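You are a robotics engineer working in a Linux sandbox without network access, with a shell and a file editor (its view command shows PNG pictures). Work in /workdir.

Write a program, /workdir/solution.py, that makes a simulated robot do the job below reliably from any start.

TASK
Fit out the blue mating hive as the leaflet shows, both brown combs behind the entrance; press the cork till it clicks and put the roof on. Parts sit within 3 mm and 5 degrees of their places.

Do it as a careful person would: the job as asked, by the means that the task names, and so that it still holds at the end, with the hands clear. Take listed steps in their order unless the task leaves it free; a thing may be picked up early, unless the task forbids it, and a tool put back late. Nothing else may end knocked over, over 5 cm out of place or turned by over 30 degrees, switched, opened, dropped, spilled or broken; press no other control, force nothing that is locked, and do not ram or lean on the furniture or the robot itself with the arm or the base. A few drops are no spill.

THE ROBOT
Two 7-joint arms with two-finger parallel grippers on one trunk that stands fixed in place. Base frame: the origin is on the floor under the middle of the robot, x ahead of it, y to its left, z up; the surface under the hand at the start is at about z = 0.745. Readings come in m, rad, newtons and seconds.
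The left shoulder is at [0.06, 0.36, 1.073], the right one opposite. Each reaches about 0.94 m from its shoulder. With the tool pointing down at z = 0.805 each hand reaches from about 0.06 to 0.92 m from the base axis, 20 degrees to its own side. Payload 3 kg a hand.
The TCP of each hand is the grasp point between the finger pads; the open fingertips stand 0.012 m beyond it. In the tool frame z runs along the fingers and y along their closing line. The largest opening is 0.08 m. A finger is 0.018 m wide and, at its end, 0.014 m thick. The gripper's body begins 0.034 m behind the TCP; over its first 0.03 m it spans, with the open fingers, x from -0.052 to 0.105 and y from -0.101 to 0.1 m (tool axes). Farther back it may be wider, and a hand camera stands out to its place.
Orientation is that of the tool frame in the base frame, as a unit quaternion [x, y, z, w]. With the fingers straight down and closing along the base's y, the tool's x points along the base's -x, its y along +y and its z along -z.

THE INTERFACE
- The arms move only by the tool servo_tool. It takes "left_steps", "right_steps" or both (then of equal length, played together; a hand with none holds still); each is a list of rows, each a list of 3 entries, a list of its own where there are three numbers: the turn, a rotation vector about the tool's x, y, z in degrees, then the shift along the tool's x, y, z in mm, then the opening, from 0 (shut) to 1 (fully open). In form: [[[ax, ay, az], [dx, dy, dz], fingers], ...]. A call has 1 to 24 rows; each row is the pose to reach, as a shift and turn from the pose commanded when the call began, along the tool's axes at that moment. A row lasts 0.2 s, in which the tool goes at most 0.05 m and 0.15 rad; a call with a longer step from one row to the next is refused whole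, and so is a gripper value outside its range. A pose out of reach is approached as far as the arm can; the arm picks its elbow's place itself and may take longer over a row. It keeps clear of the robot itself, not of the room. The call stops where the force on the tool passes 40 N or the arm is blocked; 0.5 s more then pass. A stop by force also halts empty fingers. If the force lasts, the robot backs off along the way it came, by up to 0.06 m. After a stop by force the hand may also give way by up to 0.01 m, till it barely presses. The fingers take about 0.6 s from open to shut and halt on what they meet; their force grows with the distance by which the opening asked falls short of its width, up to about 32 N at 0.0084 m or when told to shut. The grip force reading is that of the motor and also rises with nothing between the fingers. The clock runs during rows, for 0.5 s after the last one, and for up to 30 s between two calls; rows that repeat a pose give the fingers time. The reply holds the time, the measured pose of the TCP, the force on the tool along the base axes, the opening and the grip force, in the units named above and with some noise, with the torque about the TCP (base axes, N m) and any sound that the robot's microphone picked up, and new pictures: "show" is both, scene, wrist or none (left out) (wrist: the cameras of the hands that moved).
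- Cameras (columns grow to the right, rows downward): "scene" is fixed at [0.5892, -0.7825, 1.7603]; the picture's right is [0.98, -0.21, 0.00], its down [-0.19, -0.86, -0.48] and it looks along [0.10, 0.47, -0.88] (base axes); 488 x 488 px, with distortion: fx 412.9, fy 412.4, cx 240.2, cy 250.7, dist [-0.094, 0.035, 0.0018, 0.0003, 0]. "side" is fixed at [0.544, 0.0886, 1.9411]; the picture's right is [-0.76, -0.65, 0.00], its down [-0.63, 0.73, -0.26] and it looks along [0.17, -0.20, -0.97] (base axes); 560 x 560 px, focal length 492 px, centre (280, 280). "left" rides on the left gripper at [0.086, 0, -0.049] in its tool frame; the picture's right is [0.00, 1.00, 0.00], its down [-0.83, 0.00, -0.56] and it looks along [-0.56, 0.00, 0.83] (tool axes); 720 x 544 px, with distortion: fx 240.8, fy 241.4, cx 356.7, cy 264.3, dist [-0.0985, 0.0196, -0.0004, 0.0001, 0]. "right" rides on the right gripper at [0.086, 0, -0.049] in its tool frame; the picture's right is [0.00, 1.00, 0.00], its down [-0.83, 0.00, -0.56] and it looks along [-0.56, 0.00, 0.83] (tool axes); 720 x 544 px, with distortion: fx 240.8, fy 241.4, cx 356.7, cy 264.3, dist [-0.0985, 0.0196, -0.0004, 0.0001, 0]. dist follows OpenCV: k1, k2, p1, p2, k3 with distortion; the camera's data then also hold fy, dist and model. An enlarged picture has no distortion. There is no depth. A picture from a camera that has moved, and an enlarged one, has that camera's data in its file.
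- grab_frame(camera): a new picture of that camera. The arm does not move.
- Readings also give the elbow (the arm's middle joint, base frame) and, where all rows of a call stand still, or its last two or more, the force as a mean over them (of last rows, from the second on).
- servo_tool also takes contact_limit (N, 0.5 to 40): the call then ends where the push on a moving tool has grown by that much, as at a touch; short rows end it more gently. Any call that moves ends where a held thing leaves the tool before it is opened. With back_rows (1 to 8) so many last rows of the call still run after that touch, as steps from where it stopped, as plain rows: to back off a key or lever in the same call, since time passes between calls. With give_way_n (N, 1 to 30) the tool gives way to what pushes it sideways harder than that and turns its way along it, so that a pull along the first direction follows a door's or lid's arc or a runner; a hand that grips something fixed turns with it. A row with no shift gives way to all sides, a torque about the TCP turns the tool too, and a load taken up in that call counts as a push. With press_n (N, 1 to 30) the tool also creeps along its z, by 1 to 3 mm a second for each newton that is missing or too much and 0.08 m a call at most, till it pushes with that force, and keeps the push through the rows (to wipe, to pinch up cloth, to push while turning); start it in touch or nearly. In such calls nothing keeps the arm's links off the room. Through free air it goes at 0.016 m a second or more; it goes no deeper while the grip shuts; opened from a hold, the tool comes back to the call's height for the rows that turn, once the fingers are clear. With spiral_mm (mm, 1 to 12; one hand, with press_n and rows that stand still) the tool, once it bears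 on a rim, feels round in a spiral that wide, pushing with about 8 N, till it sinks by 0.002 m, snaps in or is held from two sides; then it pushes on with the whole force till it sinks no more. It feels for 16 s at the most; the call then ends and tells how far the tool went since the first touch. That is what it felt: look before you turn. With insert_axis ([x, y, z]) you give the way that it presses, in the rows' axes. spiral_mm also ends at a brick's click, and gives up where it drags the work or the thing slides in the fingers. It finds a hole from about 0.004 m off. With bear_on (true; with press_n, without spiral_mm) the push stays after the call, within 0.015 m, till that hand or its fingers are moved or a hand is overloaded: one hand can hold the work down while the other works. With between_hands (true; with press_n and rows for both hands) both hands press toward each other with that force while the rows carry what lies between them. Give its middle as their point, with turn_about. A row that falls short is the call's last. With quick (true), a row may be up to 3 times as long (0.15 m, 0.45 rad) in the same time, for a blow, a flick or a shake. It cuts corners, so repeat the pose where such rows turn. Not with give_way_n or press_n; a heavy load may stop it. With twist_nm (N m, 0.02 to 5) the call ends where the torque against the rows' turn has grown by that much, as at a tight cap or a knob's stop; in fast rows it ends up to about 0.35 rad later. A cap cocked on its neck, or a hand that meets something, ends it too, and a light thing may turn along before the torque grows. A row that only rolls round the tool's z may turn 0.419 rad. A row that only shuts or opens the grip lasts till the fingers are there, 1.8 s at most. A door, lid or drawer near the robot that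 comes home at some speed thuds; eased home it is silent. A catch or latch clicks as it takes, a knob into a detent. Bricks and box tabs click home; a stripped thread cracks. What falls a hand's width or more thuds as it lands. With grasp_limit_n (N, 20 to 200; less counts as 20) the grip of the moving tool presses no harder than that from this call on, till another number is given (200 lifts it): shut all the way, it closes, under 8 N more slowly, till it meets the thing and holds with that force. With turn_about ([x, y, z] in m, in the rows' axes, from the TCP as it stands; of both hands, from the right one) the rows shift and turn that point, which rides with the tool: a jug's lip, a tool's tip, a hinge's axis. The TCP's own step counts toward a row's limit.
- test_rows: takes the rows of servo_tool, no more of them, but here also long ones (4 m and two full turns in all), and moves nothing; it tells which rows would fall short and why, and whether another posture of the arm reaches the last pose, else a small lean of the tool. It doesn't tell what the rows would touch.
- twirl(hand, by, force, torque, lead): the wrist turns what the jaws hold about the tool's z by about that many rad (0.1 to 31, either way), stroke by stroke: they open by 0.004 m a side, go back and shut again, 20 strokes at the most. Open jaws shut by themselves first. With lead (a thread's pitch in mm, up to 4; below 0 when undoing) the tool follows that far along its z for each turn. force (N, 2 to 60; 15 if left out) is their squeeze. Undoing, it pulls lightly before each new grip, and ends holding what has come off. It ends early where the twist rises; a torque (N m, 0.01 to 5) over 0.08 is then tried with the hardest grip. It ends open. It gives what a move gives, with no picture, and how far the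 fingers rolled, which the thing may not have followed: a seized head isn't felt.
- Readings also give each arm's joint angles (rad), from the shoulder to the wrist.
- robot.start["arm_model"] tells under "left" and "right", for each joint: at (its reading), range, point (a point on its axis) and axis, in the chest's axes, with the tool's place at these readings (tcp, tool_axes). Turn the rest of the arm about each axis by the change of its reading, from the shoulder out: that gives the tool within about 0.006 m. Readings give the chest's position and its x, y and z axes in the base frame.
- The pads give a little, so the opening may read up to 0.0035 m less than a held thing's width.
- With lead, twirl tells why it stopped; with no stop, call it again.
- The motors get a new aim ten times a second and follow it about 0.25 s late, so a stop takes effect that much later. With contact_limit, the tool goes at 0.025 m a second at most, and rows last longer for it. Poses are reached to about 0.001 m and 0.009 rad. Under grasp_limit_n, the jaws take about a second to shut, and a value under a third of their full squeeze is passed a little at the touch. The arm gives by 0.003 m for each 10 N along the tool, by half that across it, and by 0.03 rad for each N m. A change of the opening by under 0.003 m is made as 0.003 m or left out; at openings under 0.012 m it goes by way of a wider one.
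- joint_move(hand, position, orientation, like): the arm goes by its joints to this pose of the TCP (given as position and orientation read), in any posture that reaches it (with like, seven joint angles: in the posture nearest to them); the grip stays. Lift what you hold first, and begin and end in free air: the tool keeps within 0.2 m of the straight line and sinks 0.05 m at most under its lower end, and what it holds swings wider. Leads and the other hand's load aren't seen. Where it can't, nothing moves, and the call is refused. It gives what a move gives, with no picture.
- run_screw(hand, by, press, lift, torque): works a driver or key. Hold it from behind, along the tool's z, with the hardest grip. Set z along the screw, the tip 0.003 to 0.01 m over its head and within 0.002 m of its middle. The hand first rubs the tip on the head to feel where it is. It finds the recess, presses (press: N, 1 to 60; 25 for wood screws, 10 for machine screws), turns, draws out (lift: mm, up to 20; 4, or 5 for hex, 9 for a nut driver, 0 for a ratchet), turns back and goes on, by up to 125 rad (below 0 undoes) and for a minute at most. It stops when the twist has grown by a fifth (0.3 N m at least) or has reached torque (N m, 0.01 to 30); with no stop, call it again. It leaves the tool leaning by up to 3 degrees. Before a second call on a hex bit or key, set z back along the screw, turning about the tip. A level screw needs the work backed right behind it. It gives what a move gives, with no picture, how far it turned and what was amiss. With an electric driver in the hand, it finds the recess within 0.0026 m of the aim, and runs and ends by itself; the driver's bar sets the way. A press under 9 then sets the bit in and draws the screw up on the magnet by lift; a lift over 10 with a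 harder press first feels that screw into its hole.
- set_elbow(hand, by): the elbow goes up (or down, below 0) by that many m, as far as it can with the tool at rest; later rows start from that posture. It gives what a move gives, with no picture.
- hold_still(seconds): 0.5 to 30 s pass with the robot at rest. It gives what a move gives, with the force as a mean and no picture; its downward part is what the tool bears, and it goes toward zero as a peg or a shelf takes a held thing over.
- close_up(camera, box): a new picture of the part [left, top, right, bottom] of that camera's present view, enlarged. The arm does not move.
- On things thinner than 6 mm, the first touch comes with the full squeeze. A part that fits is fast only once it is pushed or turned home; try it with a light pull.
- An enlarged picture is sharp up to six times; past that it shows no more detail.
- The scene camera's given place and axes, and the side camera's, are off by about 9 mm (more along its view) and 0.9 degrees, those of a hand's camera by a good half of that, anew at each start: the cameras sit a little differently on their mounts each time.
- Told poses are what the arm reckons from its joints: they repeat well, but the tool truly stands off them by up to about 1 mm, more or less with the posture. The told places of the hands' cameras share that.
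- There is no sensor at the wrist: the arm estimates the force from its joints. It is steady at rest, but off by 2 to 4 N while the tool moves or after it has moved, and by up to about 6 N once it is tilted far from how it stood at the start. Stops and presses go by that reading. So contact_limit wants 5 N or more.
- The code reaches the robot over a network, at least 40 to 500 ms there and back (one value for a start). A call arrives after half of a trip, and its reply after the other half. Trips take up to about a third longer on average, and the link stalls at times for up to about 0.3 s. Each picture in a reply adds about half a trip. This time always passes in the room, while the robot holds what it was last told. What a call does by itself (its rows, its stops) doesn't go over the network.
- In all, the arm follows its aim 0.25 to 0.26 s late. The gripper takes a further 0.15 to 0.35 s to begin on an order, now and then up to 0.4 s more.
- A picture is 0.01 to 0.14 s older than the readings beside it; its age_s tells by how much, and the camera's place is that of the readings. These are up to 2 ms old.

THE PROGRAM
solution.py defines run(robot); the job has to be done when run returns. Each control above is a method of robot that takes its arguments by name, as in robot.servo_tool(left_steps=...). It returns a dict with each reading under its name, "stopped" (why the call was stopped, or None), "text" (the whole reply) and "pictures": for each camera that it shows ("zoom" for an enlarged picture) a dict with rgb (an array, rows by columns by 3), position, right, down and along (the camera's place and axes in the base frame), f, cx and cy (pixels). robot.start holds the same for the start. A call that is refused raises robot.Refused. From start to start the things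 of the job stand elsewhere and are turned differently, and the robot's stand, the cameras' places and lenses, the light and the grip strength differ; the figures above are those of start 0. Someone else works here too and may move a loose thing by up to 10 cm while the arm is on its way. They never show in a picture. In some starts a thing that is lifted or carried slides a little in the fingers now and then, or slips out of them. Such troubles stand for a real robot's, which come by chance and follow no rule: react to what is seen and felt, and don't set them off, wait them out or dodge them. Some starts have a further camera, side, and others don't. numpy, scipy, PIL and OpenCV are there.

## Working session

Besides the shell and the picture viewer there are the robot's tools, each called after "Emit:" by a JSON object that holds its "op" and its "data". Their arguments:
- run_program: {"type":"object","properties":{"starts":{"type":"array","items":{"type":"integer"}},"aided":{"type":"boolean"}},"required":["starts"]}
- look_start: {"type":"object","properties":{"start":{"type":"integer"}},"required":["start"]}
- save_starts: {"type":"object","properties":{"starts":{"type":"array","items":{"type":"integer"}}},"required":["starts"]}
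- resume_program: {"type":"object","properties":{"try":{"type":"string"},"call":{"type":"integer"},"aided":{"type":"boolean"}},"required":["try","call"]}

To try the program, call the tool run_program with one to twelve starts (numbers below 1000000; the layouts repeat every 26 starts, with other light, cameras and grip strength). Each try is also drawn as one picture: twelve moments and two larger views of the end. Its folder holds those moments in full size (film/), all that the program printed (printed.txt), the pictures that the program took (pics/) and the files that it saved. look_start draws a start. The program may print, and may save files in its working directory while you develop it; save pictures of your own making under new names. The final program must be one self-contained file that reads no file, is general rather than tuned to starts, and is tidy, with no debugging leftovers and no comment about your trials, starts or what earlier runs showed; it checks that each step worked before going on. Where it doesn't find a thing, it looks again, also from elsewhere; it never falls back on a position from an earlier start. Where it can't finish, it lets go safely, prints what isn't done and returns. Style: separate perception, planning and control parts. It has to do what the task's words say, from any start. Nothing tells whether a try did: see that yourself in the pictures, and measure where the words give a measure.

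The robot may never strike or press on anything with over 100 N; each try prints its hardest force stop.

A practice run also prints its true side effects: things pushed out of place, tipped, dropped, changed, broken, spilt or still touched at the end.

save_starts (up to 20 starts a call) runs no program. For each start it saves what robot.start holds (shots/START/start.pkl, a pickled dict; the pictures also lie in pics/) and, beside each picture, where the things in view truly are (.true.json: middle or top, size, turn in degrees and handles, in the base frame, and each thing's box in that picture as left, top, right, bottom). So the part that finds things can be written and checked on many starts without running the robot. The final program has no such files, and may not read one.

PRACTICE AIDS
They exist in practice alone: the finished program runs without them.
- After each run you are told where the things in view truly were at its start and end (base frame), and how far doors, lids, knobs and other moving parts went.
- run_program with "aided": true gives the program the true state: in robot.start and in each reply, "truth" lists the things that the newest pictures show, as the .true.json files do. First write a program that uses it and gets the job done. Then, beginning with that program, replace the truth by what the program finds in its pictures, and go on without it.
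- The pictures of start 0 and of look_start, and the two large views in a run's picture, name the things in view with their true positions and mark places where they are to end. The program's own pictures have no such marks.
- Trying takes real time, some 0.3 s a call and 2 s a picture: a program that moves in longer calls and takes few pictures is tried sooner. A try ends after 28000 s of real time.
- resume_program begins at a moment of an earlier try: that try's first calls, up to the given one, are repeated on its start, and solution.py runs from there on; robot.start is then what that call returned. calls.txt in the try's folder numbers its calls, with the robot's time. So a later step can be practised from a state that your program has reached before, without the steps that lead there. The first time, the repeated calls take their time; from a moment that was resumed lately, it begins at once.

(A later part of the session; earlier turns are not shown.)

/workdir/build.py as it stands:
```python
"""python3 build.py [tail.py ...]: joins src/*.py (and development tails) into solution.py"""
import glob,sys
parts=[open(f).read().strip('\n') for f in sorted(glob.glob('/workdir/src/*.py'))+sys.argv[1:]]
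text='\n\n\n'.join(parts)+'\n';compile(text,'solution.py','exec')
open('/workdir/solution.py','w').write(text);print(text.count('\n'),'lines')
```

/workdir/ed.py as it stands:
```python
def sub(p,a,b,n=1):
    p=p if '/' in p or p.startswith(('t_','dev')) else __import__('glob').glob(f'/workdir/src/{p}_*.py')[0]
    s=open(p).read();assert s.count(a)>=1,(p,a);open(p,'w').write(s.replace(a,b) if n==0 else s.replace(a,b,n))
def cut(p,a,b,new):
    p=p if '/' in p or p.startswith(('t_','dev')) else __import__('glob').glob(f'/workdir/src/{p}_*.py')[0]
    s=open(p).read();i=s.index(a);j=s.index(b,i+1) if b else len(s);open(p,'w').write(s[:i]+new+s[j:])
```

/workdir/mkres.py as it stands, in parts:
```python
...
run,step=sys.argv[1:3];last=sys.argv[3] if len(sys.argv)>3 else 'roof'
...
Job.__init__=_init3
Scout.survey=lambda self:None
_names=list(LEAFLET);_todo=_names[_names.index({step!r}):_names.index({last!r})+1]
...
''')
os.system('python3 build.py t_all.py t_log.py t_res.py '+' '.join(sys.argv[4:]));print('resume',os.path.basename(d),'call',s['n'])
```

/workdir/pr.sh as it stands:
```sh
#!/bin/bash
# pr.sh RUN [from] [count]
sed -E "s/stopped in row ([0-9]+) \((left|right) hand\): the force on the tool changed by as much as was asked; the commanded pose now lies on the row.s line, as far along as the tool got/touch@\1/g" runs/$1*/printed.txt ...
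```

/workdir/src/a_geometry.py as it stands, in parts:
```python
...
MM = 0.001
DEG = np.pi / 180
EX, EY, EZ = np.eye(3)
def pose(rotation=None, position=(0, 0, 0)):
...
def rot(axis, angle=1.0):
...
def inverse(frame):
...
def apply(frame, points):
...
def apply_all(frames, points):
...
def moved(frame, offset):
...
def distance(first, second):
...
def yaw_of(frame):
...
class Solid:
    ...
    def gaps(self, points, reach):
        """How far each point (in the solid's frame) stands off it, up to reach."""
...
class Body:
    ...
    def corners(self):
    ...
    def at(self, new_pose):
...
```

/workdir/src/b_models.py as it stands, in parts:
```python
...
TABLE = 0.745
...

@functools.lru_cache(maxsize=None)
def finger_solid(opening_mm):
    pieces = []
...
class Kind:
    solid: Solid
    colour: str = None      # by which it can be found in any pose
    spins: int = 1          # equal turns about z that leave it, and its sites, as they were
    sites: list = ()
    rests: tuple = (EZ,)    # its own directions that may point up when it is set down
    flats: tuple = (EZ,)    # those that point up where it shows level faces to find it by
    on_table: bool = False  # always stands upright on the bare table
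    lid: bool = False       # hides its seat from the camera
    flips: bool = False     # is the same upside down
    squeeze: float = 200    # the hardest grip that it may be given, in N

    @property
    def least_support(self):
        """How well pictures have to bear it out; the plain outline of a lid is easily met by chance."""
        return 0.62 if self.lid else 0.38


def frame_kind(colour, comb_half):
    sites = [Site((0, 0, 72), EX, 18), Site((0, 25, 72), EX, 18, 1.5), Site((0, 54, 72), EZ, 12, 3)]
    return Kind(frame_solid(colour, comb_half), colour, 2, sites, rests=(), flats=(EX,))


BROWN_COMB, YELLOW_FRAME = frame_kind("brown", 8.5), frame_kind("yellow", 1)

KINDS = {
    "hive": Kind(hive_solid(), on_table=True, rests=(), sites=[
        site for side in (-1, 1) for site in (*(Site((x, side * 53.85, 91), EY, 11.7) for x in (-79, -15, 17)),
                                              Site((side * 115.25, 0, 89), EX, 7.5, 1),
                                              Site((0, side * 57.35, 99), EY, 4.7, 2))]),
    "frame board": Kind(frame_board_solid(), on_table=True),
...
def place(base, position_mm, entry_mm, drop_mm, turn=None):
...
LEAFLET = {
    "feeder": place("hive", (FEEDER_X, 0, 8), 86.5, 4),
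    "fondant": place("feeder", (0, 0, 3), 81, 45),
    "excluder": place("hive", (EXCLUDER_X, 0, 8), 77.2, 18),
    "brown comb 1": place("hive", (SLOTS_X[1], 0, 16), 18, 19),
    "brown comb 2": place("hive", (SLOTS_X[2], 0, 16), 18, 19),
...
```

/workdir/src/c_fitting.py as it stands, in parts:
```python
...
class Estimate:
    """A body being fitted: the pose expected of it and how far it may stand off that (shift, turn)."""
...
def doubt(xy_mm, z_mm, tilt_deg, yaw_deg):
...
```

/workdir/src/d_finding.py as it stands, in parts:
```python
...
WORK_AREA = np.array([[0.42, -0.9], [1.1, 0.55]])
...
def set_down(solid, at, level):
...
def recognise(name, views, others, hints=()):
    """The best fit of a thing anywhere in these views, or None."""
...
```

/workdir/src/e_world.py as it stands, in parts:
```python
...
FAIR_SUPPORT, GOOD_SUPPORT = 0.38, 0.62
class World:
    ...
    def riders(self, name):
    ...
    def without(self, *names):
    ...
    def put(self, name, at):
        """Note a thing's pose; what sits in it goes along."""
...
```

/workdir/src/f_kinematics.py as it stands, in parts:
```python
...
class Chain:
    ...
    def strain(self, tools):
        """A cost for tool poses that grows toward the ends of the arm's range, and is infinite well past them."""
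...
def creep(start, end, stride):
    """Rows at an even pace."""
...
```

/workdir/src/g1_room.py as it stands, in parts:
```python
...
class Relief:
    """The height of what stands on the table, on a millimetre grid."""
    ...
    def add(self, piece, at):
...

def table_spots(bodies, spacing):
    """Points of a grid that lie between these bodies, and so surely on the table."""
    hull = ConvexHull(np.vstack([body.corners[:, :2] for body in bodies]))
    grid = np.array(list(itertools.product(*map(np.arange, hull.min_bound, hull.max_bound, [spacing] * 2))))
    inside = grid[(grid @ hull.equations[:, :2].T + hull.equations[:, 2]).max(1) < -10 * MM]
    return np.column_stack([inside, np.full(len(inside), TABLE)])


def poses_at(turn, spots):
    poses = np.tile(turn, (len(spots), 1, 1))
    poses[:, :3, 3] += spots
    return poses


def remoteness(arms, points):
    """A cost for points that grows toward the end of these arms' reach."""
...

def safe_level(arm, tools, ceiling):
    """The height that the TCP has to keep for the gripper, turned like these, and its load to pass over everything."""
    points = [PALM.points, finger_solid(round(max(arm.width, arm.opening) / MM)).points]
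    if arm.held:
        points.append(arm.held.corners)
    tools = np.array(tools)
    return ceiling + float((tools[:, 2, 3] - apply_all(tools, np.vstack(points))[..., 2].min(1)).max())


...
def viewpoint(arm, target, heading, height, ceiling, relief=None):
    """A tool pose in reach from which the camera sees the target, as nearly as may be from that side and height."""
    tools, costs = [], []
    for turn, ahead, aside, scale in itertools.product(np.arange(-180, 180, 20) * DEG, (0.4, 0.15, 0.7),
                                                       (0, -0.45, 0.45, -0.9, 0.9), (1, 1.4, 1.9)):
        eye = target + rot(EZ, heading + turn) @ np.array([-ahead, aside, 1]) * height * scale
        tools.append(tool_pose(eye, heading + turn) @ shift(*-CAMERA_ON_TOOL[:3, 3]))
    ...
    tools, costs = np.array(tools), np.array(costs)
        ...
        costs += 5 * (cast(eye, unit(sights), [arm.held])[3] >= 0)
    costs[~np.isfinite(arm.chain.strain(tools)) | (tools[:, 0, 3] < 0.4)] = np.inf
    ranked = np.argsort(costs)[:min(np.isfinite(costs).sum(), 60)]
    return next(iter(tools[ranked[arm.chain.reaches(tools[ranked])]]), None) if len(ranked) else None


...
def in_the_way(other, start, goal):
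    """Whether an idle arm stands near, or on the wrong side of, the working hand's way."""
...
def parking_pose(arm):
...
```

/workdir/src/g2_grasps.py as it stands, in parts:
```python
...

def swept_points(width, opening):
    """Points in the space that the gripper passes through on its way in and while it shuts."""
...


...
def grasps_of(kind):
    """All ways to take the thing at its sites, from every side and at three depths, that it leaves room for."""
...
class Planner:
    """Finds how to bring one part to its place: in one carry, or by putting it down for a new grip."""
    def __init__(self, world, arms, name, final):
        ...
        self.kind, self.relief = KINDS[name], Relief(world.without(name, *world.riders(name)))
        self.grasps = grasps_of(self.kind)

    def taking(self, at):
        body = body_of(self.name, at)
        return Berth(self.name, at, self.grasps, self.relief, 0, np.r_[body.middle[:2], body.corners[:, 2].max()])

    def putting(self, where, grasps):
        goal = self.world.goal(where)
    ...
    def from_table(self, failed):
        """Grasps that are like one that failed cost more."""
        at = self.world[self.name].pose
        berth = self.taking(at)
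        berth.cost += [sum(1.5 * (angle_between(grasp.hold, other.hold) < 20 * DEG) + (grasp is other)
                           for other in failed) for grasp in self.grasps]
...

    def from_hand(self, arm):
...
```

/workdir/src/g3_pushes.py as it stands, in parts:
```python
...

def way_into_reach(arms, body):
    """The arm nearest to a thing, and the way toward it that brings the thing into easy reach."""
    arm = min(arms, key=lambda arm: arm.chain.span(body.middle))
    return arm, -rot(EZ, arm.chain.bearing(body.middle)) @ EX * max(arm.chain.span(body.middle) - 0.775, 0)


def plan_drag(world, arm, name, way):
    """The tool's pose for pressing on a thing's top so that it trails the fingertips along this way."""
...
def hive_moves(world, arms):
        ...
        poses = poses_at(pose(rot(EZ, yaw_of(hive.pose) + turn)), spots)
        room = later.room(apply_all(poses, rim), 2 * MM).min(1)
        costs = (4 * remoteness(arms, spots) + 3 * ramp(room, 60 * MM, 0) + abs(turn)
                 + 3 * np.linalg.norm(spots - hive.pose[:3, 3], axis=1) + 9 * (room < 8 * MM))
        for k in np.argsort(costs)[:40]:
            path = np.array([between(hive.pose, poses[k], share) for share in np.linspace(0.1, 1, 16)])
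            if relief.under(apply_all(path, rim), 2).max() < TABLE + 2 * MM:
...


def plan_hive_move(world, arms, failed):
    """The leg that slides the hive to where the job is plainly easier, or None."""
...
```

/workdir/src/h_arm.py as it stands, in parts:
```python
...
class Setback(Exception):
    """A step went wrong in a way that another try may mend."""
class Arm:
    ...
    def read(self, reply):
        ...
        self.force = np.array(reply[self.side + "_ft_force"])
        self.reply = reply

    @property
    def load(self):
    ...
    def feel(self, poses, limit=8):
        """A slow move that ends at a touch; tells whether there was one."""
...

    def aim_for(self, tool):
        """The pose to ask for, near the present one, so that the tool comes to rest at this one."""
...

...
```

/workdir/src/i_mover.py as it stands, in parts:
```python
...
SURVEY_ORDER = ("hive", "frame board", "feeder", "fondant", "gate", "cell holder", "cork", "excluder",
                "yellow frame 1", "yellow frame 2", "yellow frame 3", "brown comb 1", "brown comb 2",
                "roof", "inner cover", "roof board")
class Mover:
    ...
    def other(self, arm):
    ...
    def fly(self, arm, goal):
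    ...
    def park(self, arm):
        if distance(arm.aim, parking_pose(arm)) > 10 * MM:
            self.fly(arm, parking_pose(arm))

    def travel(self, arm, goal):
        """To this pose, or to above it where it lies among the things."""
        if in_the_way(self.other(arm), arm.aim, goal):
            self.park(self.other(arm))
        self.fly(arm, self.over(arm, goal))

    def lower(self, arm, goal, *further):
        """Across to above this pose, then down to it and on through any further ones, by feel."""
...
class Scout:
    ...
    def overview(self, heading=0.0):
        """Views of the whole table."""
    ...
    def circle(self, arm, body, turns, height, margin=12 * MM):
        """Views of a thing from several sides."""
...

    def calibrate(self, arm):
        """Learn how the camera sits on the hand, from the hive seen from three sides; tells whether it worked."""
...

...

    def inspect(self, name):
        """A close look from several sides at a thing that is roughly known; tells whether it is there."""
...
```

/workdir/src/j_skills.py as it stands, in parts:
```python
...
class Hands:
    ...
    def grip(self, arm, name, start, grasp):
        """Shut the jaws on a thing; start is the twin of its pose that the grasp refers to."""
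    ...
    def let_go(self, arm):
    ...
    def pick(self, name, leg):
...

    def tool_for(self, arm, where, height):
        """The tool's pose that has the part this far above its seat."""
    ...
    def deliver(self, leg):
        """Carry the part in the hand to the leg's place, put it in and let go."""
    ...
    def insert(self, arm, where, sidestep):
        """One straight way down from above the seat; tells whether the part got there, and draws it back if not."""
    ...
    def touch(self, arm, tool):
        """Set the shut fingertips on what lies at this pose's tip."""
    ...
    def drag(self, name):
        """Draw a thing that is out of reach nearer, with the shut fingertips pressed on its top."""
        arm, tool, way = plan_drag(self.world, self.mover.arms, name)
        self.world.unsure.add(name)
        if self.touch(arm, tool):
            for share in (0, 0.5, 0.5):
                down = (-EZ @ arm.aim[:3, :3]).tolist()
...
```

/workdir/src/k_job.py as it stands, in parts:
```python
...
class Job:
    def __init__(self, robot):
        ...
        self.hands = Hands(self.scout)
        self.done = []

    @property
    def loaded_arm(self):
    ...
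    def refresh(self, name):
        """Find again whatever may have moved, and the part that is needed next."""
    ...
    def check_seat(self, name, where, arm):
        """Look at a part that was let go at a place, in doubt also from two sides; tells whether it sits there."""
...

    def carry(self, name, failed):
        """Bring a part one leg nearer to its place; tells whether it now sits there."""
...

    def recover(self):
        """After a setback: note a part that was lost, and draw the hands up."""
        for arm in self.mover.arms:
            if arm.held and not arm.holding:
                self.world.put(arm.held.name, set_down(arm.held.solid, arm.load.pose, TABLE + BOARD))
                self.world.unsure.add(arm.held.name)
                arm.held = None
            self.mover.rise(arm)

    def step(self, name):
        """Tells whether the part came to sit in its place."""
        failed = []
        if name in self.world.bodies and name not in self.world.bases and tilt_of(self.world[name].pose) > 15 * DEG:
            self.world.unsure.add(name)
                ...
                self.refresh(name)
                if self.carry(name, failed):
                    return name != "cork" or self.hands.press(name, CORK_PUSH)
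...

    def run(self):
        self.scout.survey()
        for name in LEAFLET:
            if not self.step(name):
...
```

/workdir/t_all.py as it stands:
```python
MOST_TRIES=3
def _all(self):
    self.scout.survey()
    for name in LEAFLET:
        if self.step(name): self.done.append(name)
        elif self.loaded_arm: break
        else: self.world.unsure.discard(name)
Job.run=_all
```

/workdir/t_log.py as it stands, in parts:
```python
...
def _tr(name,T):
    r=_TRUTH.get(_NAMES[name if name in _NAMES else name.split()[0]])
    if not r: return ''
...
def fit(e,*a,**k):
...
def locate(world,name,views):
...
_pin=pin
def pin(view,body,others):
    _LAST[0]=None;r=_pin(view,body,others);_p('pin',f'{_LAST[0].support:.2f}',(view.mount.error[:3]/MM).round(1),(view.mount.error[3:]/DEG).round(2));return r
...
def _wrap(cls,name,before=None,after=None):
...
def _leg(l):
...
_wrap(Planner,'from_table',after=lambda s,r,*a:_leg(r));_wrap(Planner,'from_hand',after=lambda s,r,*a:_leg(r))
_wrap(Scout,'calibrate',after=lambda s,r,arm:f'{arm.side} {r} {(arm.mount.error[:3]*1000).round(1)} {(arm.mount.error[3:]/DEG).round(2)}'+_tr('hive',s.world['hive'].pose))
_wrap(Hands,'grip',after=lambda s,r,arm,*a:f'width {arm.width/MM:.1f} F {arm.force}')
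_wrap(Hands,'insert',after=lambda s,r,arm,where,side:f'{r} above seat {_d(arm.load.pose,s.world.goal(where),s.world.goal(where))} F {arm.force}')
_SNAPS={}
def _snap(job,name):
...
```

View /workdir/start0/pics/000_left.png

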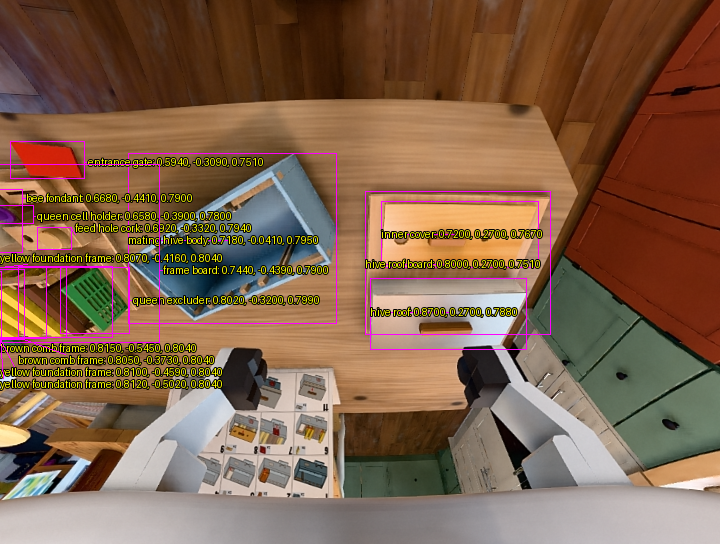

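View /workdir/start0/pics/000_scene.png

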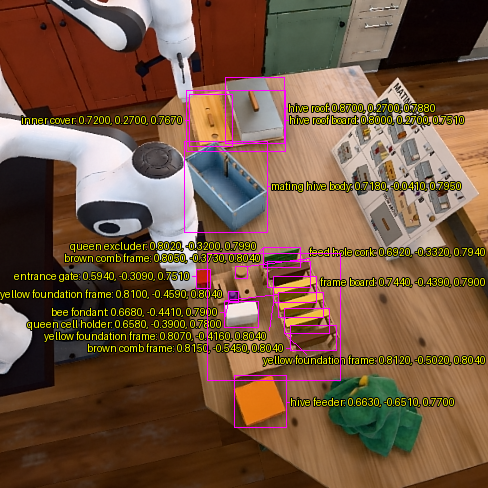

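```bash
cd /workdir; cat > /tmp/e1.py <<'EOF'
import sys; sys.path.insert(0,'/workdir')
from ed import *
# room
cut('g1','def table_spots','def poses_at','''def overhang(bodies, points):
    """How far each point lies outside the area between these bodies, which is surely table."""
    sides = ConvexHull(np.vstack([body.corners[:, :2] for body in bodies])).equations
    return (points[..., :2] @ sides[:, :2].T + sides[:, 2]).max(-1)


def table_spots(bodies, spacing):
    """Points of a grid on the table between these bodies."""
    grid = np.array(list(itertools.product(*map(np.arange, *WORK_AREA, [spacing] * 2), [TABLE])))
    return grid[overhang(bodies, grid) < -10 * MM]


''')
sub('g1','''    costs[~np.isfinite(arm.chain.strain(tools)) | (tools[:, 0, 3] < 0.4)] = np.inf
''','''    costs += arm.chain.strain(tools) / 2 + np.where(tools[:, 0, 3] < 0.4, np.inf, 0)
''')
sub('g3','''def way_into_reach(arms, body):''','''def way_into_reach(arms, body, least=0.0):''')
sub('g3','''- 0.775, 0)''','''- 0.775, least)''')
sub('g3','''        room = later.room(apply_all(poses, rim), 2 * MM).min(1)
''','''        rims = apply_all(poses, rim)
        room = later.room(rims, 2 * MM).min(1)
''')
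sub('g3','''+ 9 * (room < 8 * MM))
''','''+ 9 * (room < 8 * MM))
        costs[overhang(world.without(), rims).max(1) > 40 * MM] = np.inf
''')
sub('g3','''for k in np.argsort(costs)[:40]:''','''for k in np.argsort(costs)[:min(np.isfinite(costs).sum(), 40)]:''')
# arm
sub('h','''        self.reply = reply
''','''        self.joints = np.array(reply[self.side + "_joint angles"])
        self.reply = reply
''')
sub('h','''    def aim_for(''','''    @property
    def contorted(self):
        """Whether the arm has wound itself into a posture in which it may run against its joints' ends."""
        return bool(np.any(np.abs(self.joints - self.chain.at)[[0, 2, 4]] > (1.6, 1.6, 2.3)))

    def unwind(self):
        """Take the plainest posture that has the tool where it is."""
        try:
            self.read(self.robot.joint_move(
                hand=self.side, position=self.aim[:3, 3].tolist(), like=self.chain.at.tolist(),
                orientation=Rotation.from_matrix(self.aim[:3, :3]).as_quat().tolist()))
        except self.robot.Refused:
            return
        if self.reply["stopped"]:
            self.aim = self.tool

    def aim_for(''')
sub('i','''        if in_the_way(self.other(arm), arm.aim, goal):
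            self.park(self.other(arm))
''','''        if in_the_way(self.other(arm), arm.aim, goal):
            self.park(self.other(arm))
        if arm.contorted and not arm.held:
            self.park(arm)
''')
sub('i','''            self.fly(arm, parking_pose(arm))
''','''            self.fly(arm, parking_pose(arm))
        if arm.contorted:
            arm.unwind()
''')
sub('j','''        arm, tool, way = plan_drag(self.world, self.mover.arms, name)
        self.world.unsure.add(name)
        if self.touch(arm, tool):
''','''        arm, way = way_into_reach(self.mover.arms, self.world[name], 25 * MM)
        tool = plan_drag(self.world, arm, name, way)
        self.world.unsure.add(name)
        if self.touch(arm, tool):
''')
EOF
python3 /tmp/e1.py; python3 - <<'EOF'
import pickle
s=pickle.load(open('/workdir/shots/0/start.pkl','rb'))
print(s.keys()); print(s['arm_model']['left']['range'], s['arm_model']['left']['at'])
s=pickle.load(open('/workdir/runs/012_start12/snaps.pkl','rb'))
for k,v in s.items(): print(k,v['n'],[a['reply'][[q for q in a['reply'] if 'joint' in q][0]] for a in v['arms']])
EOF
./pr.sh 012 | tail -50
```

```text
dict_keys(['stopped', 'text', 'time_s', 'left_position', 'left_orientation', 'left_ft_force', 'left_wrist_torque', 'left_width', 'left_finger_force', 'left_joint angles', 'left_elbow', 'right_position', 'right_orientation', 'right_ft_force', 'right_wrist_torque', 'right_width', 'right_finger_force', 'right_joint angles', 'right_elbow', 'chest position', 'chest axes', 'pictures', 'arm_model'])
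[[-2.86234, 2.86234], [-1.72788, 1.72788], [-2.86234, 2.86234], [0.10472, 3.03687], [-2.86234, 2.86234], [-0.57596, 3.12414], [-3.64774, 2.07694]] [0.32358, 0.25028, 0.08221, 1.82631, -0.02321, 1.06587, 0.41364]
feeder 24 [[0.817, 0.775, -0.304, 1.189, 0.229, 1.206, 0.967], [-1.276, -0.644, 0.663, 2.552, 0.414, 1.152, -0.894]]
fondant 41 [[2.264, -0.841, -1.874, 2.129, -0.136, 0.396, -1.148], [-0.471, 0.731, 0.82, 1.709, -0.623, 0.993, 0.613]]
excluder 55 [[2.264, -0.841, -1.874, 2.129, -0.136, 0.396, -1.148], [-0.557, 0.654, 0.86, 1.775, -0.607, 0.962, 0.586]]
brown comb 1 72 [[2.264, -0.841, -1.874, 2.129, -0.136, 0.396, -1.148], [-0.529, 0.583, 0.822, 1.944, -0.812, 0.654, 0.803]]
brown comb 2 91 [[1.911, -0.913, -1.785, 2.157, -0.185, 0.602, -1.306], [-0.265, 0.763, 0.822, 1.649, -0.656, 1.007, 0.806]]
yellow frame 1 108 [[1.911, -0.913, -1.785, 2.157, -0.185, 0.602, -1.306], [-0.344, 0.634, 0.787, 1.845, -0.862, 0.707, 0.946]]
yellow frame 2 125 [[1.911, -0.913, -1.785, 2.157, -0.185, 0.602, -1.306], [-0.204, 0.696, 0.773, 1.719, -0.864, 0.791, 0.998]]
yellow frame 3 142 [[1.911, -0.913, -1.785, 2.157, -0.185, 0.602, -1.306], [-0.414, 0.609, 0.801, 1.89, -0.859, 0.681, 0.918]]
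gate 159 [[1.911, -0.913, -1.785, 2.157, -0.185, 0.602, -1.306], [-0.469, 0.578, 0.799, 1.932, -0.827, 0.654, 0.855]]
inner cover 181 [[1.911, -0.913, -1.785, 2.157, -0.185, 0.602, -1.306], [-0.4, 0.935, 1.073, 1.696, -0.92, 1.098, -0.234]]
cell holder 231 [[2.222, -1.269, -1.682, 1.965, -1.325, 1.363, -0.047], [-1.14, 0.576, 0.977, 1.578, -0.49, 1.251, -0.084]]
[242 1014s] load cell holder 0.67/599 [ 4.   0.2 -0.5] [-0.1  4.1  0. ]  true[-1.4 -3.1  1.7] tilt 6/6
[244 1025s] follow inner cover True 0.86/383 [-0.5 -0.6 -0.4] [ 0.1 -0.5 -0.2]  true[-0.3 -1.3 -0.2] tilt 5/5
[245 1027s] pin 0.80 [0.6 0.6 0.6] [ 0.11 -0.02  0.28]
[245 1028s] load cell holder 0.59/550 [-0.1 -0.1 -0.1] [-0.1 -0.3  0.1]  true[-0.8 -3.2  1.8] tilt 5/5
[247 1038s]    reply touch@11 touch@11 F [ 1.9  0.  -0.4] z 795.0
[248 1041s] insert -> False above seat [ 3.2  0.3 35.6] [-0.1 -0.2  0.2] F [ 2.8 -0.2 -3.1]
[250 1045s] follow inner cover True 0.84/356 [ 0.7 -0.2 -0.2] [-0.   0.1  0.1]  true[ 0.  -1.6 -0.4] tilt 5/5
[251 1047s] pin 0.80 [0.6 0.2 0.5] [ 0.08 -0.    0.22]
[251 1047s] load cell holder 0.64/433 [ 0.3  0.1 -0.1] [-0.2  1.   0.1]  true[-0.5 -2.4  1. ] tilt 5/5
[253 1055s]    reply touch@11 touch@11 F [ 0.7 -1.5 -0.4] z 795.2
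[254 1059s] insert -> False above seat [ 3.3  1.2 35.3] [0.1 0.4 0.4] F [ 2.1 -0.6 -1.7]
[256 1063s] follow inner cover True 0.84/372 [ 0.3 -0.3  0.2] [-0.   0.   0.1]  true[-0.7 -1.4 -0.1] tilt 5/5
[257 1065s] pin 0.82 [0.7 0.2 0.6] [ 0.07 -0.03  0.22]
[257 1065s] load cell holder 0.82/312 [ 0.8  0.2 -0.3] [-0.4  1.6  0.1]  true[-0.6 -2.2  1. ] tilt 5/5
[259 1073s]    reply touch@11 touch@11 F [ 2.8 -0.3 -0.8] z 794.6
[260 1076s] insert -> False above seat [ 4.1  2.5 36.1] [-0.1 -0.1  0.2] F [ 3.3 -0.2 -0.7]
[262 1080s] follow inner cover True 0.73/387 [ 1.1 -0.7 -0.7] [0.4 0.1 0.7]  true[-0.6 -1.4 -0.7] tilt 5/5
[263 1082s] pin 0.79 [ 0.  -0.5  0.7] [0.07 0.09 0.09]
[263 1082s] load cell holder 0.80/286 [ 1.   0.2 -0.6] [-0.3  1.5  0.1]  true[-0.6 -1.8  0.7] tilt 5/5
[265 1089s]    reply touch@10 touch@10 F [ 3.8  0.5 -0.4] z 794.4
[266 1092s] insert -> False above seat [ 2.5  0.4 35.1] [ 0.1 -0.1 -0.1] F [ 3.6  1.  -1.6]
[268 1097s] follow inner cover True 0.76/381 [ 0.1 -0.3  0.2] [-0.  -0.1  0.1]  true[-0.3 -1.4 -0.5] tilt 5/5
[269 1099s] pin 0.79 [ 0.3 -0.1  0.7] [0.07 0.09 0.11]
[269 1099s] load cell holder 0.81/277 [ 0.5  0.2 -0.2] [-0.3  1.3  0.1]  true[-0.4 -1.9  0.9] tilt 5/5
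[271 1107s]    reply touch@10 touch@10 F [ 4.7 -0.7 -0.2] z 794.0
[272 1111s] insert -> False above seat [ 3.5 -0.9 36. ] [-0.5  0.2  0.1] F [ 3.7 -0.2 -2.4]
[274 1115s] follow inner cover True 0.72/386 [-0.4 -0.4 -0. ] [ 0.  -0.   0.4]  true[-0.9 -1.8 -0.5] tilt 5/5
[275 1118s] pin 0.80 [ 0.2 -0.1  0.8] [0.09 0.09 0.09]
[275 1118s] load cell holder 0.81/219 [ 0.6  0.  -0.5] [-0.   0.8  0. ]  true[-0.1 -1.3  1.2] tilt 5/5
[277 1127s]    reply touch@10 touch@10 F [ 3.3  0.3 -1. ] z 794.0
[278 1130s] insert -> False above seat [ 3.   1.9 34.4] [0.1 0.1 0.1] F [ 2.  -0.6 -1.6]
cell holder: the cell holder did not go in
[279 1133s] from_hand -> r c=0.8 w=13 tcp=[0, -3, 48] lean=27 hd=95 to inner cover lean=26 hd=106
[282 1142s] follow inner cover True 0.77/442 [ 2.1 -0.2 -0.1] [ 0.1  0.1 -0.2]  true[-0.4 -0.8 -0.5] tilt 4/5
[283 1144s] pin 0.75 [ 0.8 -0.1 -0.4] [0.09 0.08 0.07]
[283 1144s] load cell holder 0.75/206 [ 1.7  0.2 -1. ] [-0.1  1.7  0.1]  true[-0.2 -2.2  0.3] tilt 5/5
[285 1156s] follow inner cover True 0.70/519 [ 0.7  0.2 -0.4] [-0.1 -0.3  0.2]  true[-0.4 -0.1 -0.9] tilt 5/5
[286 1158s] pin 0.79 [ 0.6 -0.5 -0.5] [0.1  0.11 0.27]
[286 1158s] load cell holder 0.84/153 [-1.7 -0.1  1.9] [ 0.2 -2.9 -0.1]  true[-0.1 -1.2 -0.5] tilt 7/5
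cell holder: the right arm did not get there: out of reach
[288 1165s] from_hand -> r c=0.8 w=13 tcp=[0, -3, 49] lean=25 hd=106 to inner cover lean=25 hd=106
[291 1173s] follow inner cover True 0.82/437 [-1.  -0.4  1.1] [-0.4  0.5 -0. ]  true[-0.3 -1.1  0.2] tilt 5/5
[292 1175s] pin 0.78 [ 0.5 -0.5 -0.5] [-0.06  0.12 -0.08]
[292 1175s] load cell holder 0.79/136 [ 0.2  0.  -0.3] [ 0.  -0.4 -0. ]  true[-0.3 -1.9 -0.3] tilt 6/5
[294 1185s] follow inner cover True 0.73/577 [-0.4 -0.2  0.1] [-0.2 -0.2 -0.1]  true[-0.2 -1.6  0.2] tilt 5/5
[295 1188s] pin 0.80 [0.5 0.1 0.2] [0.02 0.05 0.17]
[295 1188s] load cell holder 0.79/137 [-1.1 -0.1  0.8] [ 0.1 -0.7 -0.1]  true[-0.2 -0.8  0. ] tilt 6/5
cell holder: the right arm did not get there: out of reach
Not done: inner cover, cell holder, cork, roof
[299 1209s] end
```

```bash
cd /workdir; ./pr.sh 012 | grep -n "=====" ; ./pr.sh 012 | awk '/=== gate/,/=== cell holder/' | cut -c1-170; ./pr.sh 012 1 24 170
```

```text
19:[24 134s] step =========== feeder
30:[41 235s] step =========== fondant
41:[55 286s] step =========== excluder
55:[72 346s] step =========== brown comb 1
68:[91 434s] step =========== brown comb 2
81:[108 502s] step =========== yellow frame 1
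95:[125 567s] step =========== yellow frame 2
109:[142 633s] step =========== yellow frame 3
123:[159 696s] step =========== gate
139:[181 771s] step =========== inner cover
156:[231 972s] step =========== cell holder
[159 696s] step =========== gate
[159 697s] from_table -> r c=2.1 w=16 tcp=[0, -16, 52] lean=31 hd=2 to hive lean=30 hd=-2
[161 701s] follow gate True 0.84/297 [ 1.9  1.1 -0.1] [ 3.  -0.6 -0.6]  true[-0.8 -0.5  0.3] tilt 4/4
[164 709s] grip -> width 15.4 F [ 2.1  1.5 -1.1]
[168 724s] follow hive True 0.70/1058 [ 0.3 -0.1  0. ] [0.1 0.1 0. ]  true[-1.5 -0.9 -0.3] tilt 0/0
[169 726s] pin 0.62 [-0.3 -2.5  0.5] [-0.18  0.23 -0.13]
[169 727s] load gate 0.51/436 [0.2 0.1 0.8] [-0.4 -1.2 -0.4]  true[-1.7 -0.4 -0.6] tilt 2/1
[171 737s] follow hive True 0.67/783 [0.3 0.1 0.4] [ 0.1 -0.1 -0.1]  true[-1.6 -1.1 -0. ] tilt 0/0
[172 739s] pin 0.67 [-0.4  1.   1.4] [ 0.06  0.18 -0.01]
[172 741s] load gate 0.56/474 [-0.4  0.  -0. ] [-0.   0.2  0.4]  true[-1.1 -0.3 -0.6] tilt 1/0
[174 753s] insert -> True above seat [0.5 0.8 0.7] [-0.3 -0.1 -0.1] F [ 1.6  1.  -2.6]
[177 760s] follow hive True 0.64/784 [-0.2  0.6  0.3] [ 0.2 -0.1 -0.3]  true[-2.2 -0.8  0.3] tilt 1/0
[177 760s] SEAT gate 0.42/319 off 0.9mm 0.1deg [ 0.7 -0.6  0. ] [-0.   0.   0.1]  true[-0.6 -0.3 -0.3] tilt 1/1
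[177 760s] share gate 0.40
[181 770s] follow hive True 0.66/2549 [-0.2 -0.2 -0.3] [-0.5  0.2  0.2]  true[-1.9 -0.8  0.1] tilt 0/0
[181 771s] SEAT gate 0.51/1034 off 1.2mm 0.2deg [ 0.5 -1.1 -0. ] [ 0.   0.  -0.2]  true[-1.1 -0.2  0.1] tilt 0/1
[181 771s] step =========== inner cover
[193 805s] follow hive True 0.49/4103 [-0.1  1.   1. ] [-0.2 -0.3  0.2]  true[-0.8 -0.5  1.1] tilt 0/0
[193 812s] follow frame board True 0.59/2572 [-0.3  0.   0.8] [0.4 0.1 0.1]  true[-1.5 -0.3  0.8] tilt 0/0
[193 812s] follow roof True 0.63/1060 [-0.6  0.3  0.5] [0. 0. 0.]  true[-1.9 -3.1  3.3] tilt 1/0
[193 816s] locate inner cover 0.00    
[196 839s]    reply None left hand out of reach, approached as far as the arm can: row 5 (row 5: joint 1 at its end (1 is at the shoulder); short by 0.032 m and 0.035 rad
inner cover: the left arm did not get there: out of reach
[207 870s] follow hive True 0.48/4097 [ 0.2 -0.5  0.1] [-0.2 -0.1  0.2]  true[-1.1 -0.6  1.2] tilt 0/0
[207 877s] follow frame board True 0.58/2581 [-0.2  0.   0.4] [ 0.2  0.4 -0.1]  true[-1.7 -0.4  1.2] tilt 1/0
[207 877s] follow roof True 0.65/1059 [-0.2 -0.6  0.2] [-0.2  0.2 -0.2]  true[-1.3 -3.1  3.5] tilt 1/0
[207 881s] locate inner cover 0.64  [710. 181. 768.] yaw 79  true[ 0.8 -1.   0.7] tilt 7/7
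[211 906s] locate inner cover 0.83  [709. 180. 766.] yaw 78  true[-0.4 -1.7 -0.7] tilt 7/7
[211 907s] from_table -> NONE
[215 920s]    reply touch@7 touch@7 F [ 0.2 -0.6 -0.5] z 773.3
[223 944s] locate inner cover 0.87  [683. 186. 764.] yaw 77  true[ 0.3 -1.  -0. ] tilt 5/6
[223 944s] from_table -> NONE
[227 958s]    reply touch@4 touch@4 F [ 0.5 -1.   1.5] z 771.4
[231 972s] step =========== cell holder
[11 30s] locate hive 0.41  [ 706. -153.  795.] yaw -91  true[ 7.7  1.5 -0.2] tilt 0/0
[17 53s] calibrate -> right True [ 1.7 -3.5 -5.2] [ 0.42 -0.44 -0.27] true[-1.5  0.1 -0.2] tilt 0/0
[24 76s] calibrate -> left True [-1.5  5.1 -9.9] [ 0.03 -0.16  0.39] true[-1.2 -1.  -0.2] tilt 0/0
[24 83s] locate frame board 0.49  [ 768. -446.  790.] yaw -89  true[-1.2 -0.5  0. ] tilt 0/0
[24 88s] locate feeder 0.58  [ 700. -548.  799.] yaw 92  true[-1.3  0.  -0.5] tilt 0/0
[24 96s] locate fondant 0.67  [ 696. -468.  791.] yaw -89  true[-1.5  0.3  1.1] tilt 2/0
[24 99s] locate gate 0.49 frame board [ 648. -366.  783.] yaw -88  true[-0.7  1.   0.8] tilt 1/4
[24 99s] locate cell holder 0.77 frame board [ 722. -392.  785.] yaw -89  true[-0.3  0.2  0.8] tilt 1/0
[24 99s] locate cork 0.63 frame board [ 721. -337.  794.] yaw -89  true[1.1 0.2 0.2] tilt 3/0
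[24 101s] locate excluder 0.44 frame board [ 828. -330.  798.] yaw -88  true[-1.6 -2.2 -0.5] tilt 1/0
[24 106s] locate yellow frame 1 0.52 frame board [ 835. -511.  805.] yaw -88  true[-2.1 -0.9  0.9] tilt 1/0
[24 111s] locate yellow frame 2 0.50 frame board [ 833. -468.  805.] yaw -88  true[-1.8 -1.5  0.7] tilt 1/0
[24 116s] locate yellow frame 3 0.48 frame board [ 832. -426.  805.] yaw -88  true[-0.9 -1.6  0.9] tilt 2/0
[24 117s] locate brown comb 1 0.68 frame board [ 836. -554.  804.] yaw -88  true[-1.6 -0.7 -0.1] tilt 0/0
[24 122s] locate brown comb 2 0.60 frame board [ 830. -382.  805.] yaw -88  true[-2.4 -0.7  1.1] tilt 1/0
[24 125s] locate roof 0.62  [923. 224. 791.] yaw 100  true[-1.7 -2.5  2.8] tilt 1/0
[24 130s] locate inner cover 0.00    
[24 134s] locate roof board 0.00    
[24 134s] step =========== feeder
[24 135s] from_table -> r c=0.0 w=3 tcp=[24, 0, 78] lean=0 hd=2 to hive lean=0 hd=-2
[26 164s] follow feeder True 0.57/357 [-0.3 -0.4  0.6] [-0.  -0.5  0. ]  true[-0.9 -0.7  0.1] tilt 0/0
[28 172s] grip -> width 3.1 F [ 1.  -1.1  1.8]
[33 198s] follow hive True 0.70/1298 [-1.2 -0.2  0.4] [-0.   0.   0.4]  true[-1.3  0.2  0.2] tilt 0/0
[35 207s] pin 0.77 [ 0.1  0.5 -0.3] [ 0.02  0.19 -0.31]
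```

```bash
cd /workdir; cat > /tmp/e2.py <<'EOF'
import sys; sys.path.insert(0,'/workdir')
from ed import *
cut('i','    def calibrate(self','    def inspect(','''    def calibrate(self, arm, far_views):
        """Learn how the camera sits on the hand, from the hive seen from three sides; tells whether it worked."""
        views = self.circle(arm, self.world["hive"], (-65, 0, 65), 0.18)
        hive = fit_mount(arm.mount, self.world["hive"], views, [view for view in far_views if view.mount is arm.mount])
        if hive:
            self.world.put("hive", hive.pose)
        return hive is not None

    def survey(self):
        """Find the hive, set up both cameras on it, and note where everything else is."""
        waiting, views = self.mover.arms[::-1], []
        for heading in (0, 0, 70 * DEG, -70 * DEG):
            views = self.overview(heading)
            hive = recognise("hive", views, ())
            if hive and hive.support > FAIR_SUPPORT / 2:
                self.world.put("hive", hive.body.pose)
                waiting = list(itertools.dropwhile(lambda arm: self.calibrate(arm, views), waiting))
                if not waiting and distance(hive.body.pose, self.world["hive"].pose) < 25 * MM:
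                    break
        if waiting:
            raise Setback("the hive was not found")
        for name in SURVEY_ORDER[1:]:
            locate(self.world, name, views)

''')
sub('e','''def pin(''','''def support_in(view, body):
    estimate = Estimate(body, doubt(0.1, 0.1, 0.1, 0.1))
    fit([estimate], [view], (), (0.6,))
    return estimate.support


def fit_mount(mount, hive, near_views, far_views):
    """Set a camera's mount from its views of the hive; gives the hive as they show it, or None if they don't."""
    results = []
    for turn in (0, np.pi) if len(near_views) > 1 else ():
        mount.error = np.zeros(6)
        estimate = Estimate(hive.at(hive.pose @ pose(rot(EZ, turn))), doubt(15, 0.05, 0.02, 5))
        for _ in range(3):
            fit([estimate], near_views, (), (12, 8, 5, 3, 2, 1.2, 0.7, 0.6), [mount], 200)
        results.append((min(support_in(view, estimate.body) for view in near_views), estimate.body, mount.error))
    support, hive, error = max(results, key=lambda result: result[0], default=(0, None, None))
    if support < 0.5:
        mount.error = np.zeros(6)
        return None
    mount.error, estimate = error, Estimate(hive, doubt(15, 0.05, 0.02, 5))
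    for _ in range(2):
        fit([estimate], near_views + far_views, (), (5, 3, 2, 1.2, 0.7, 0.6), [mount], 300)
    if min(support_in(view, estimate.body) for view in near_views) > 0.9 * support:
        return estimate.body
    mount.error = error
    return hive


def pin(''')
sub('g1','''def safe_level(''','''def roomiest_spot(world, arm):
    spots = table_spots(world.without(), 15 * MM)
    return spots[(3 * remoteness([arm], spots) - Relief(world.without()).room(spots, 2 * MM) / (40 * MM)).argmin()]


def safe_level(''')
sub('g2','''        self.grasps = grasps_of(self.kind)

''','''        self.grasps = grasps_of(self.kind)
        for rider in world.riders(name):
            solid, into = KINDS[rider].solid, inverse(world[rider].pose) @ world[name].pose
            self.grasps = [grasp for grasp in self.grasps if solid.gaps(apply(
                into @ grasp.hold, swept_points(grasp.width / MM, grasp.opening / MM)), 1 * MM).min() > 0.4 * MM]

''')
sub('g2','def swept_points','@functools.lru_cache(maxsize=None)\ndef swept_points')
sub('g2','''        at = self.world[self.name].pose
        berth = self.taking(at)
''','''        if not self.grasps:
            return None
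        berth = self.taking(self.world[self.name].pose)
''')
sub('j','''    def tool_for(''','''    def slide(self, name, leg):
        """Take a thing by its wall and slide it over the table to the leg's place."""
        arm, world = leg.arm, self.world
        self.grip(arm, name, leg.start, leg.grasp)
        hold = inverse(world[name].pose) @ arm.aim
        try:
            arm.feel([at @ hold for at in creep(world[name].pose, leg.where.seat, 5 * MM)], 20)
        finally:
            world.put(name, arm.tool @ inverse(hold))
            world.unsure.add(name)
            self.let_go(arm)

    def put_aside(self, arm):
        """Set the part in the hand down on the roomiest spot of the table, turned as it is."""
        load = arm.load
        there = set_down(load.solid, moved(load.pose, roomiest_spot(self.world, arm) - load.middle), TABLE)
        self.mover.travel(arm, there @ inverse(arm.held.pose))
        arm.feel(creep(arm.aim, there @ inverse(arm.held.pose), 4 * MM))
        self.world.put(load.name, arm.load.pose)
        self.world.unsure.add(load.name)
        self.let_go(arm)

    def tool_for(''')
cut('k','    def carry(','    def recover(','''    def make_room(self):
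        """Slide the hive to where the arms can do the rest of the job better; tells whether there is such a place."""
        leg = plan_hive_move(self.world, self.mover.arms, self.failed)
        if leg:
            self.failed.append(leg.grasp)
            self.hands.slide("hive", leg)
        return leg is not None

    def carry(self, name):
        """Bring a part one leg nearer to its place; tells whether it now sits there."""
        final = LEAFLET[name]
        planner, arm = Planner(self.world, self.mover.arms, name, final), self.loaded_arm
        leg = planner.from_hand(arm) if arm else planner.from_table(self.failed)
        if leg is None:
            if arm:
                self.hands.put_aside(arm)
            elif way_into_reach(self.mover.arms, self.world[name])[1].any() or not self.make_room():
                self.hands.drag(name)
            return False
        if not arm:
            self.failed.append(leg.grasp)
            self.hands.pick(name, leg)
        self.hands.deliver(leg)
        self.failed.clear()
        return self.check_seat(name, leg.where, leg.arm) and leg.where.base == final.base

''')
sub('k','''        self.done = []
''','''        self.done = []
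        self.failed = []        # grasps that came to nothing
''')
sub('k','''        failed = []
        if name in''','''        if name in''')
sub('k','self.carry(name, failed)','self.carry(name)')
sub('k','''    def run(self):
        self.scout.survey()
''','''    def prepare(self):
        """See to it that the hive stands well."""
        for _ in range(MOST_TRIES):
            try:
                self.refresh("hive")
                self.make_room()
                return
            except Setback as setback:
                print(f"hive: {setback}")
                self.recover()

    def run(self):
        self.scout.survey()
        self.prepare()
''')
sub('k','''        for arm in self.mover.arms:
            self.mover.park(arm)
        missing''','''        for arm in self.mover.arms:
            try:
                if arm.held:
                    self.hands.put_aside(arm)
                self.mover.park(arm)
            except Setback as setback:
                print(setback)
        missing''')
sub('t_log.py',"after=lambda s,r,arm:f'{arm.side} {r}","after=lambda s,r,arm,*a:f'{arm.side} {r}")
sub('t_log.py',"_SNAPS={}","""_wrap(Arm,'unwind',before=lambda a:f'{a.side} {a.joints}',after=lambda a,r:f'{a.joints}')
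_wrap(Hands,'slide',before=lambda s,n,l:_leg(l)+f' {l.where.seat[:2,3]} {yaw_of(l.where.seat)/DEG:.0f}')
_wrap(Hands,'drag',before=lambda s,n:n);_wrap(Hands,'put_aside',before=lambda s,a:a.held.name)
_wrap(Hands,'press',after=lambda s,r,*a:r)
_SNAPS={}""")
open('/workdir/t_all.py','w').write('''MOST_TRIES=5
def _all(self):
    self.scout.survey();self.prepare()
    for name in LEAFLET:
        if self.step(name): self.done.append(name)
        elif name in ('feeder','inner cover'): break
        else:
            if self.loaded_arm: self.hands.put_aside(self.loaded_arm)
            self.world.unsure.discard(name)
Job.run=_all
''')
sub('/workdir/mkres.py','Scout.survey=lambda self:None','Scout.survey=Job.prepare=lambda self:None')
EOF
python3 /tmp/e2.py; python3 build.py; (python3 t8.py 12 0 2 > v/a.txt 2>&1 &) ; python3 t8.py 5 8 9 > v/b.txt 2>&1; sleep 20; cat v/a.txt v/b.txt
```

```text
2327 lines
12 HIVE (0.71,-0.16,-92):30 (0.68,-0.12,-92):19 (0.69,-0.12,-112):21 (0.71,-0.12,-72):20 (0.72,-0.12,-137):41 (0.72,-0.12,-47):20 (0.72,-0.09,-22):19 r c=0.0 w=12 tcp=[-79, -54, 92] lean=0 hd=88 -> None [ 675. -120.  745.] yaw -91.70 tilt 0.00 60s
   gate r c=1.8 w=16 tcp=[0, -15, 49] lean=33 hd=2 -> hive endlean 30  0.2s
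   inner cover l c=3.1 w=14 tcp=[1, 0, 19] lean=7 hd=79 -> hive endlean 0  0.2s
   roof l c=4.6 w=16 tcp=[-1, 0, 58] lean=15 hd=-80 -> hive endlean 15  0.2s
0 HIVE (0.71,-0.05,116):34 (0.65,-0.06,96):30 (0.68,-0.06,116):32 (0.65,-0.06,71):29 (0.69,-0.06,136):34 (0.69,-0.03,161):31 (0.68,-0.06,46):28 NONE None 41s
   gate NONE  0.1s
   inner cover l c=2.8 w=14 tcp=[1, 0, 19] lean=0 hd=90 -> hive endlean 0  0.1s
   roof l c=4.4 w=16 tcp=[-1, 0, 58] lean=16 hd=-90 -> hive endlean 15  0.2s
2 HIVE (0.74,-0.18,-107):48 (0.62,-0.19,-107):40 (0.63,-0.19,-87):31 (0.68,-0.19,-152):34 (0.68,-0.16,-177):30 (0.65,-0.19,-127):47 (0.66,-0.15,-7):29 r c=0.5 w=12 tcp=[-79, -54, 92] lean=0 hd=73 -> None [ 660. -150.  745.] yaw -6.72 tilt 0.00 30s
   gate NONE  0.2s
   inner cover l c=1.8 w=14 tcp=[-1, 0, 22] lean=15 hd=-82 -> hive endlean 15  0.1s
   roof l c=5.0 w=16 tcp=[-1, 0, 58] lean=14 hd=-89 -> hive endlean 15  0.1s
5 HIVE (0.76,-0.14,72):43 (0.60,-0.10,92):27 (0.62,-0.12,72):26 (0.65,-0.12,52):27 (0.66,-0.04,2):26 (0.66,-0.09,27):26 (0.65,-0.12,117):29 r c=0.0 w=12 tcp=[17, 54, 92] lean=0 hd=72 -> None [ 615. -120.  745.] yaw 72.25 tilt 0.00 56s
   gate NONE  0.2s
   inner cover l c=0.5 w=14 tcp=[1, 0, 19] lean=10 hd=-88 -> hive endlean 0  0.1s
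   roof l c=3.1 w=16 tcp=[-1, 0, 58] lean=15 hd=1 -> hive endlean 15  0.2s
8 HIVE (0.82,-0.11,107):175 (0.66,-0.07,87):42 (0.71,-0.06,107):44 (0.71,-0.06,62):44 (0.72,-0.07,127):77 (0.72,-0.04,177):42 (0.74,-0.04,152):78 r c=0.4 w=12 tcp=[-15, 54, 92] lean=0 hd=107 -> None [660. -75. 745.] yaw 86.98 tilt 0.00 32s
   gate NONE  0.2s
   inner cover l c=0.6 w=14 tcp=[1, 0, 19] lean=1 hd=-105 -> hive endlean 0  0.1s
   cell holder NONE  0.2s
   roof l c=4.4 w=16 tcp=[-1, 0, 58] lean=15 hd=-90 -> hive endlean 15  0.2s
9 HIVE (0.75,-0.12,-5):34 (0.68,-0.04,-5):28 (0.68,-0.06,-25):27 (0.68,-0.06,15):28 (0.66,-0.09,-50):27 (0.68,-0.09,40):28 (0.65,-0.10,-75):28 r c=0.2 w=12 tcp=[17, -54, 92] lean=0 hd=-5 -> None [675. -45. 745.] yaw -4.58 tilt 0.00 42s
   fondant r c=7.1 w=36 tcp=[0, -1, 63] lean=15 hd=3 -> feeder endlean 15  0.3s
   gate NONE  0.1s
   inner cover l c=1.0 w=14 tcp=[1, 0, 19] lean=2 hd=-116 -> hive endlean 0  0.1s
   roof l c=4.3 w=16 tcp=[-1, 0, 58] lean=16 hd=-87 -> hive endlean 15  0.2s
```

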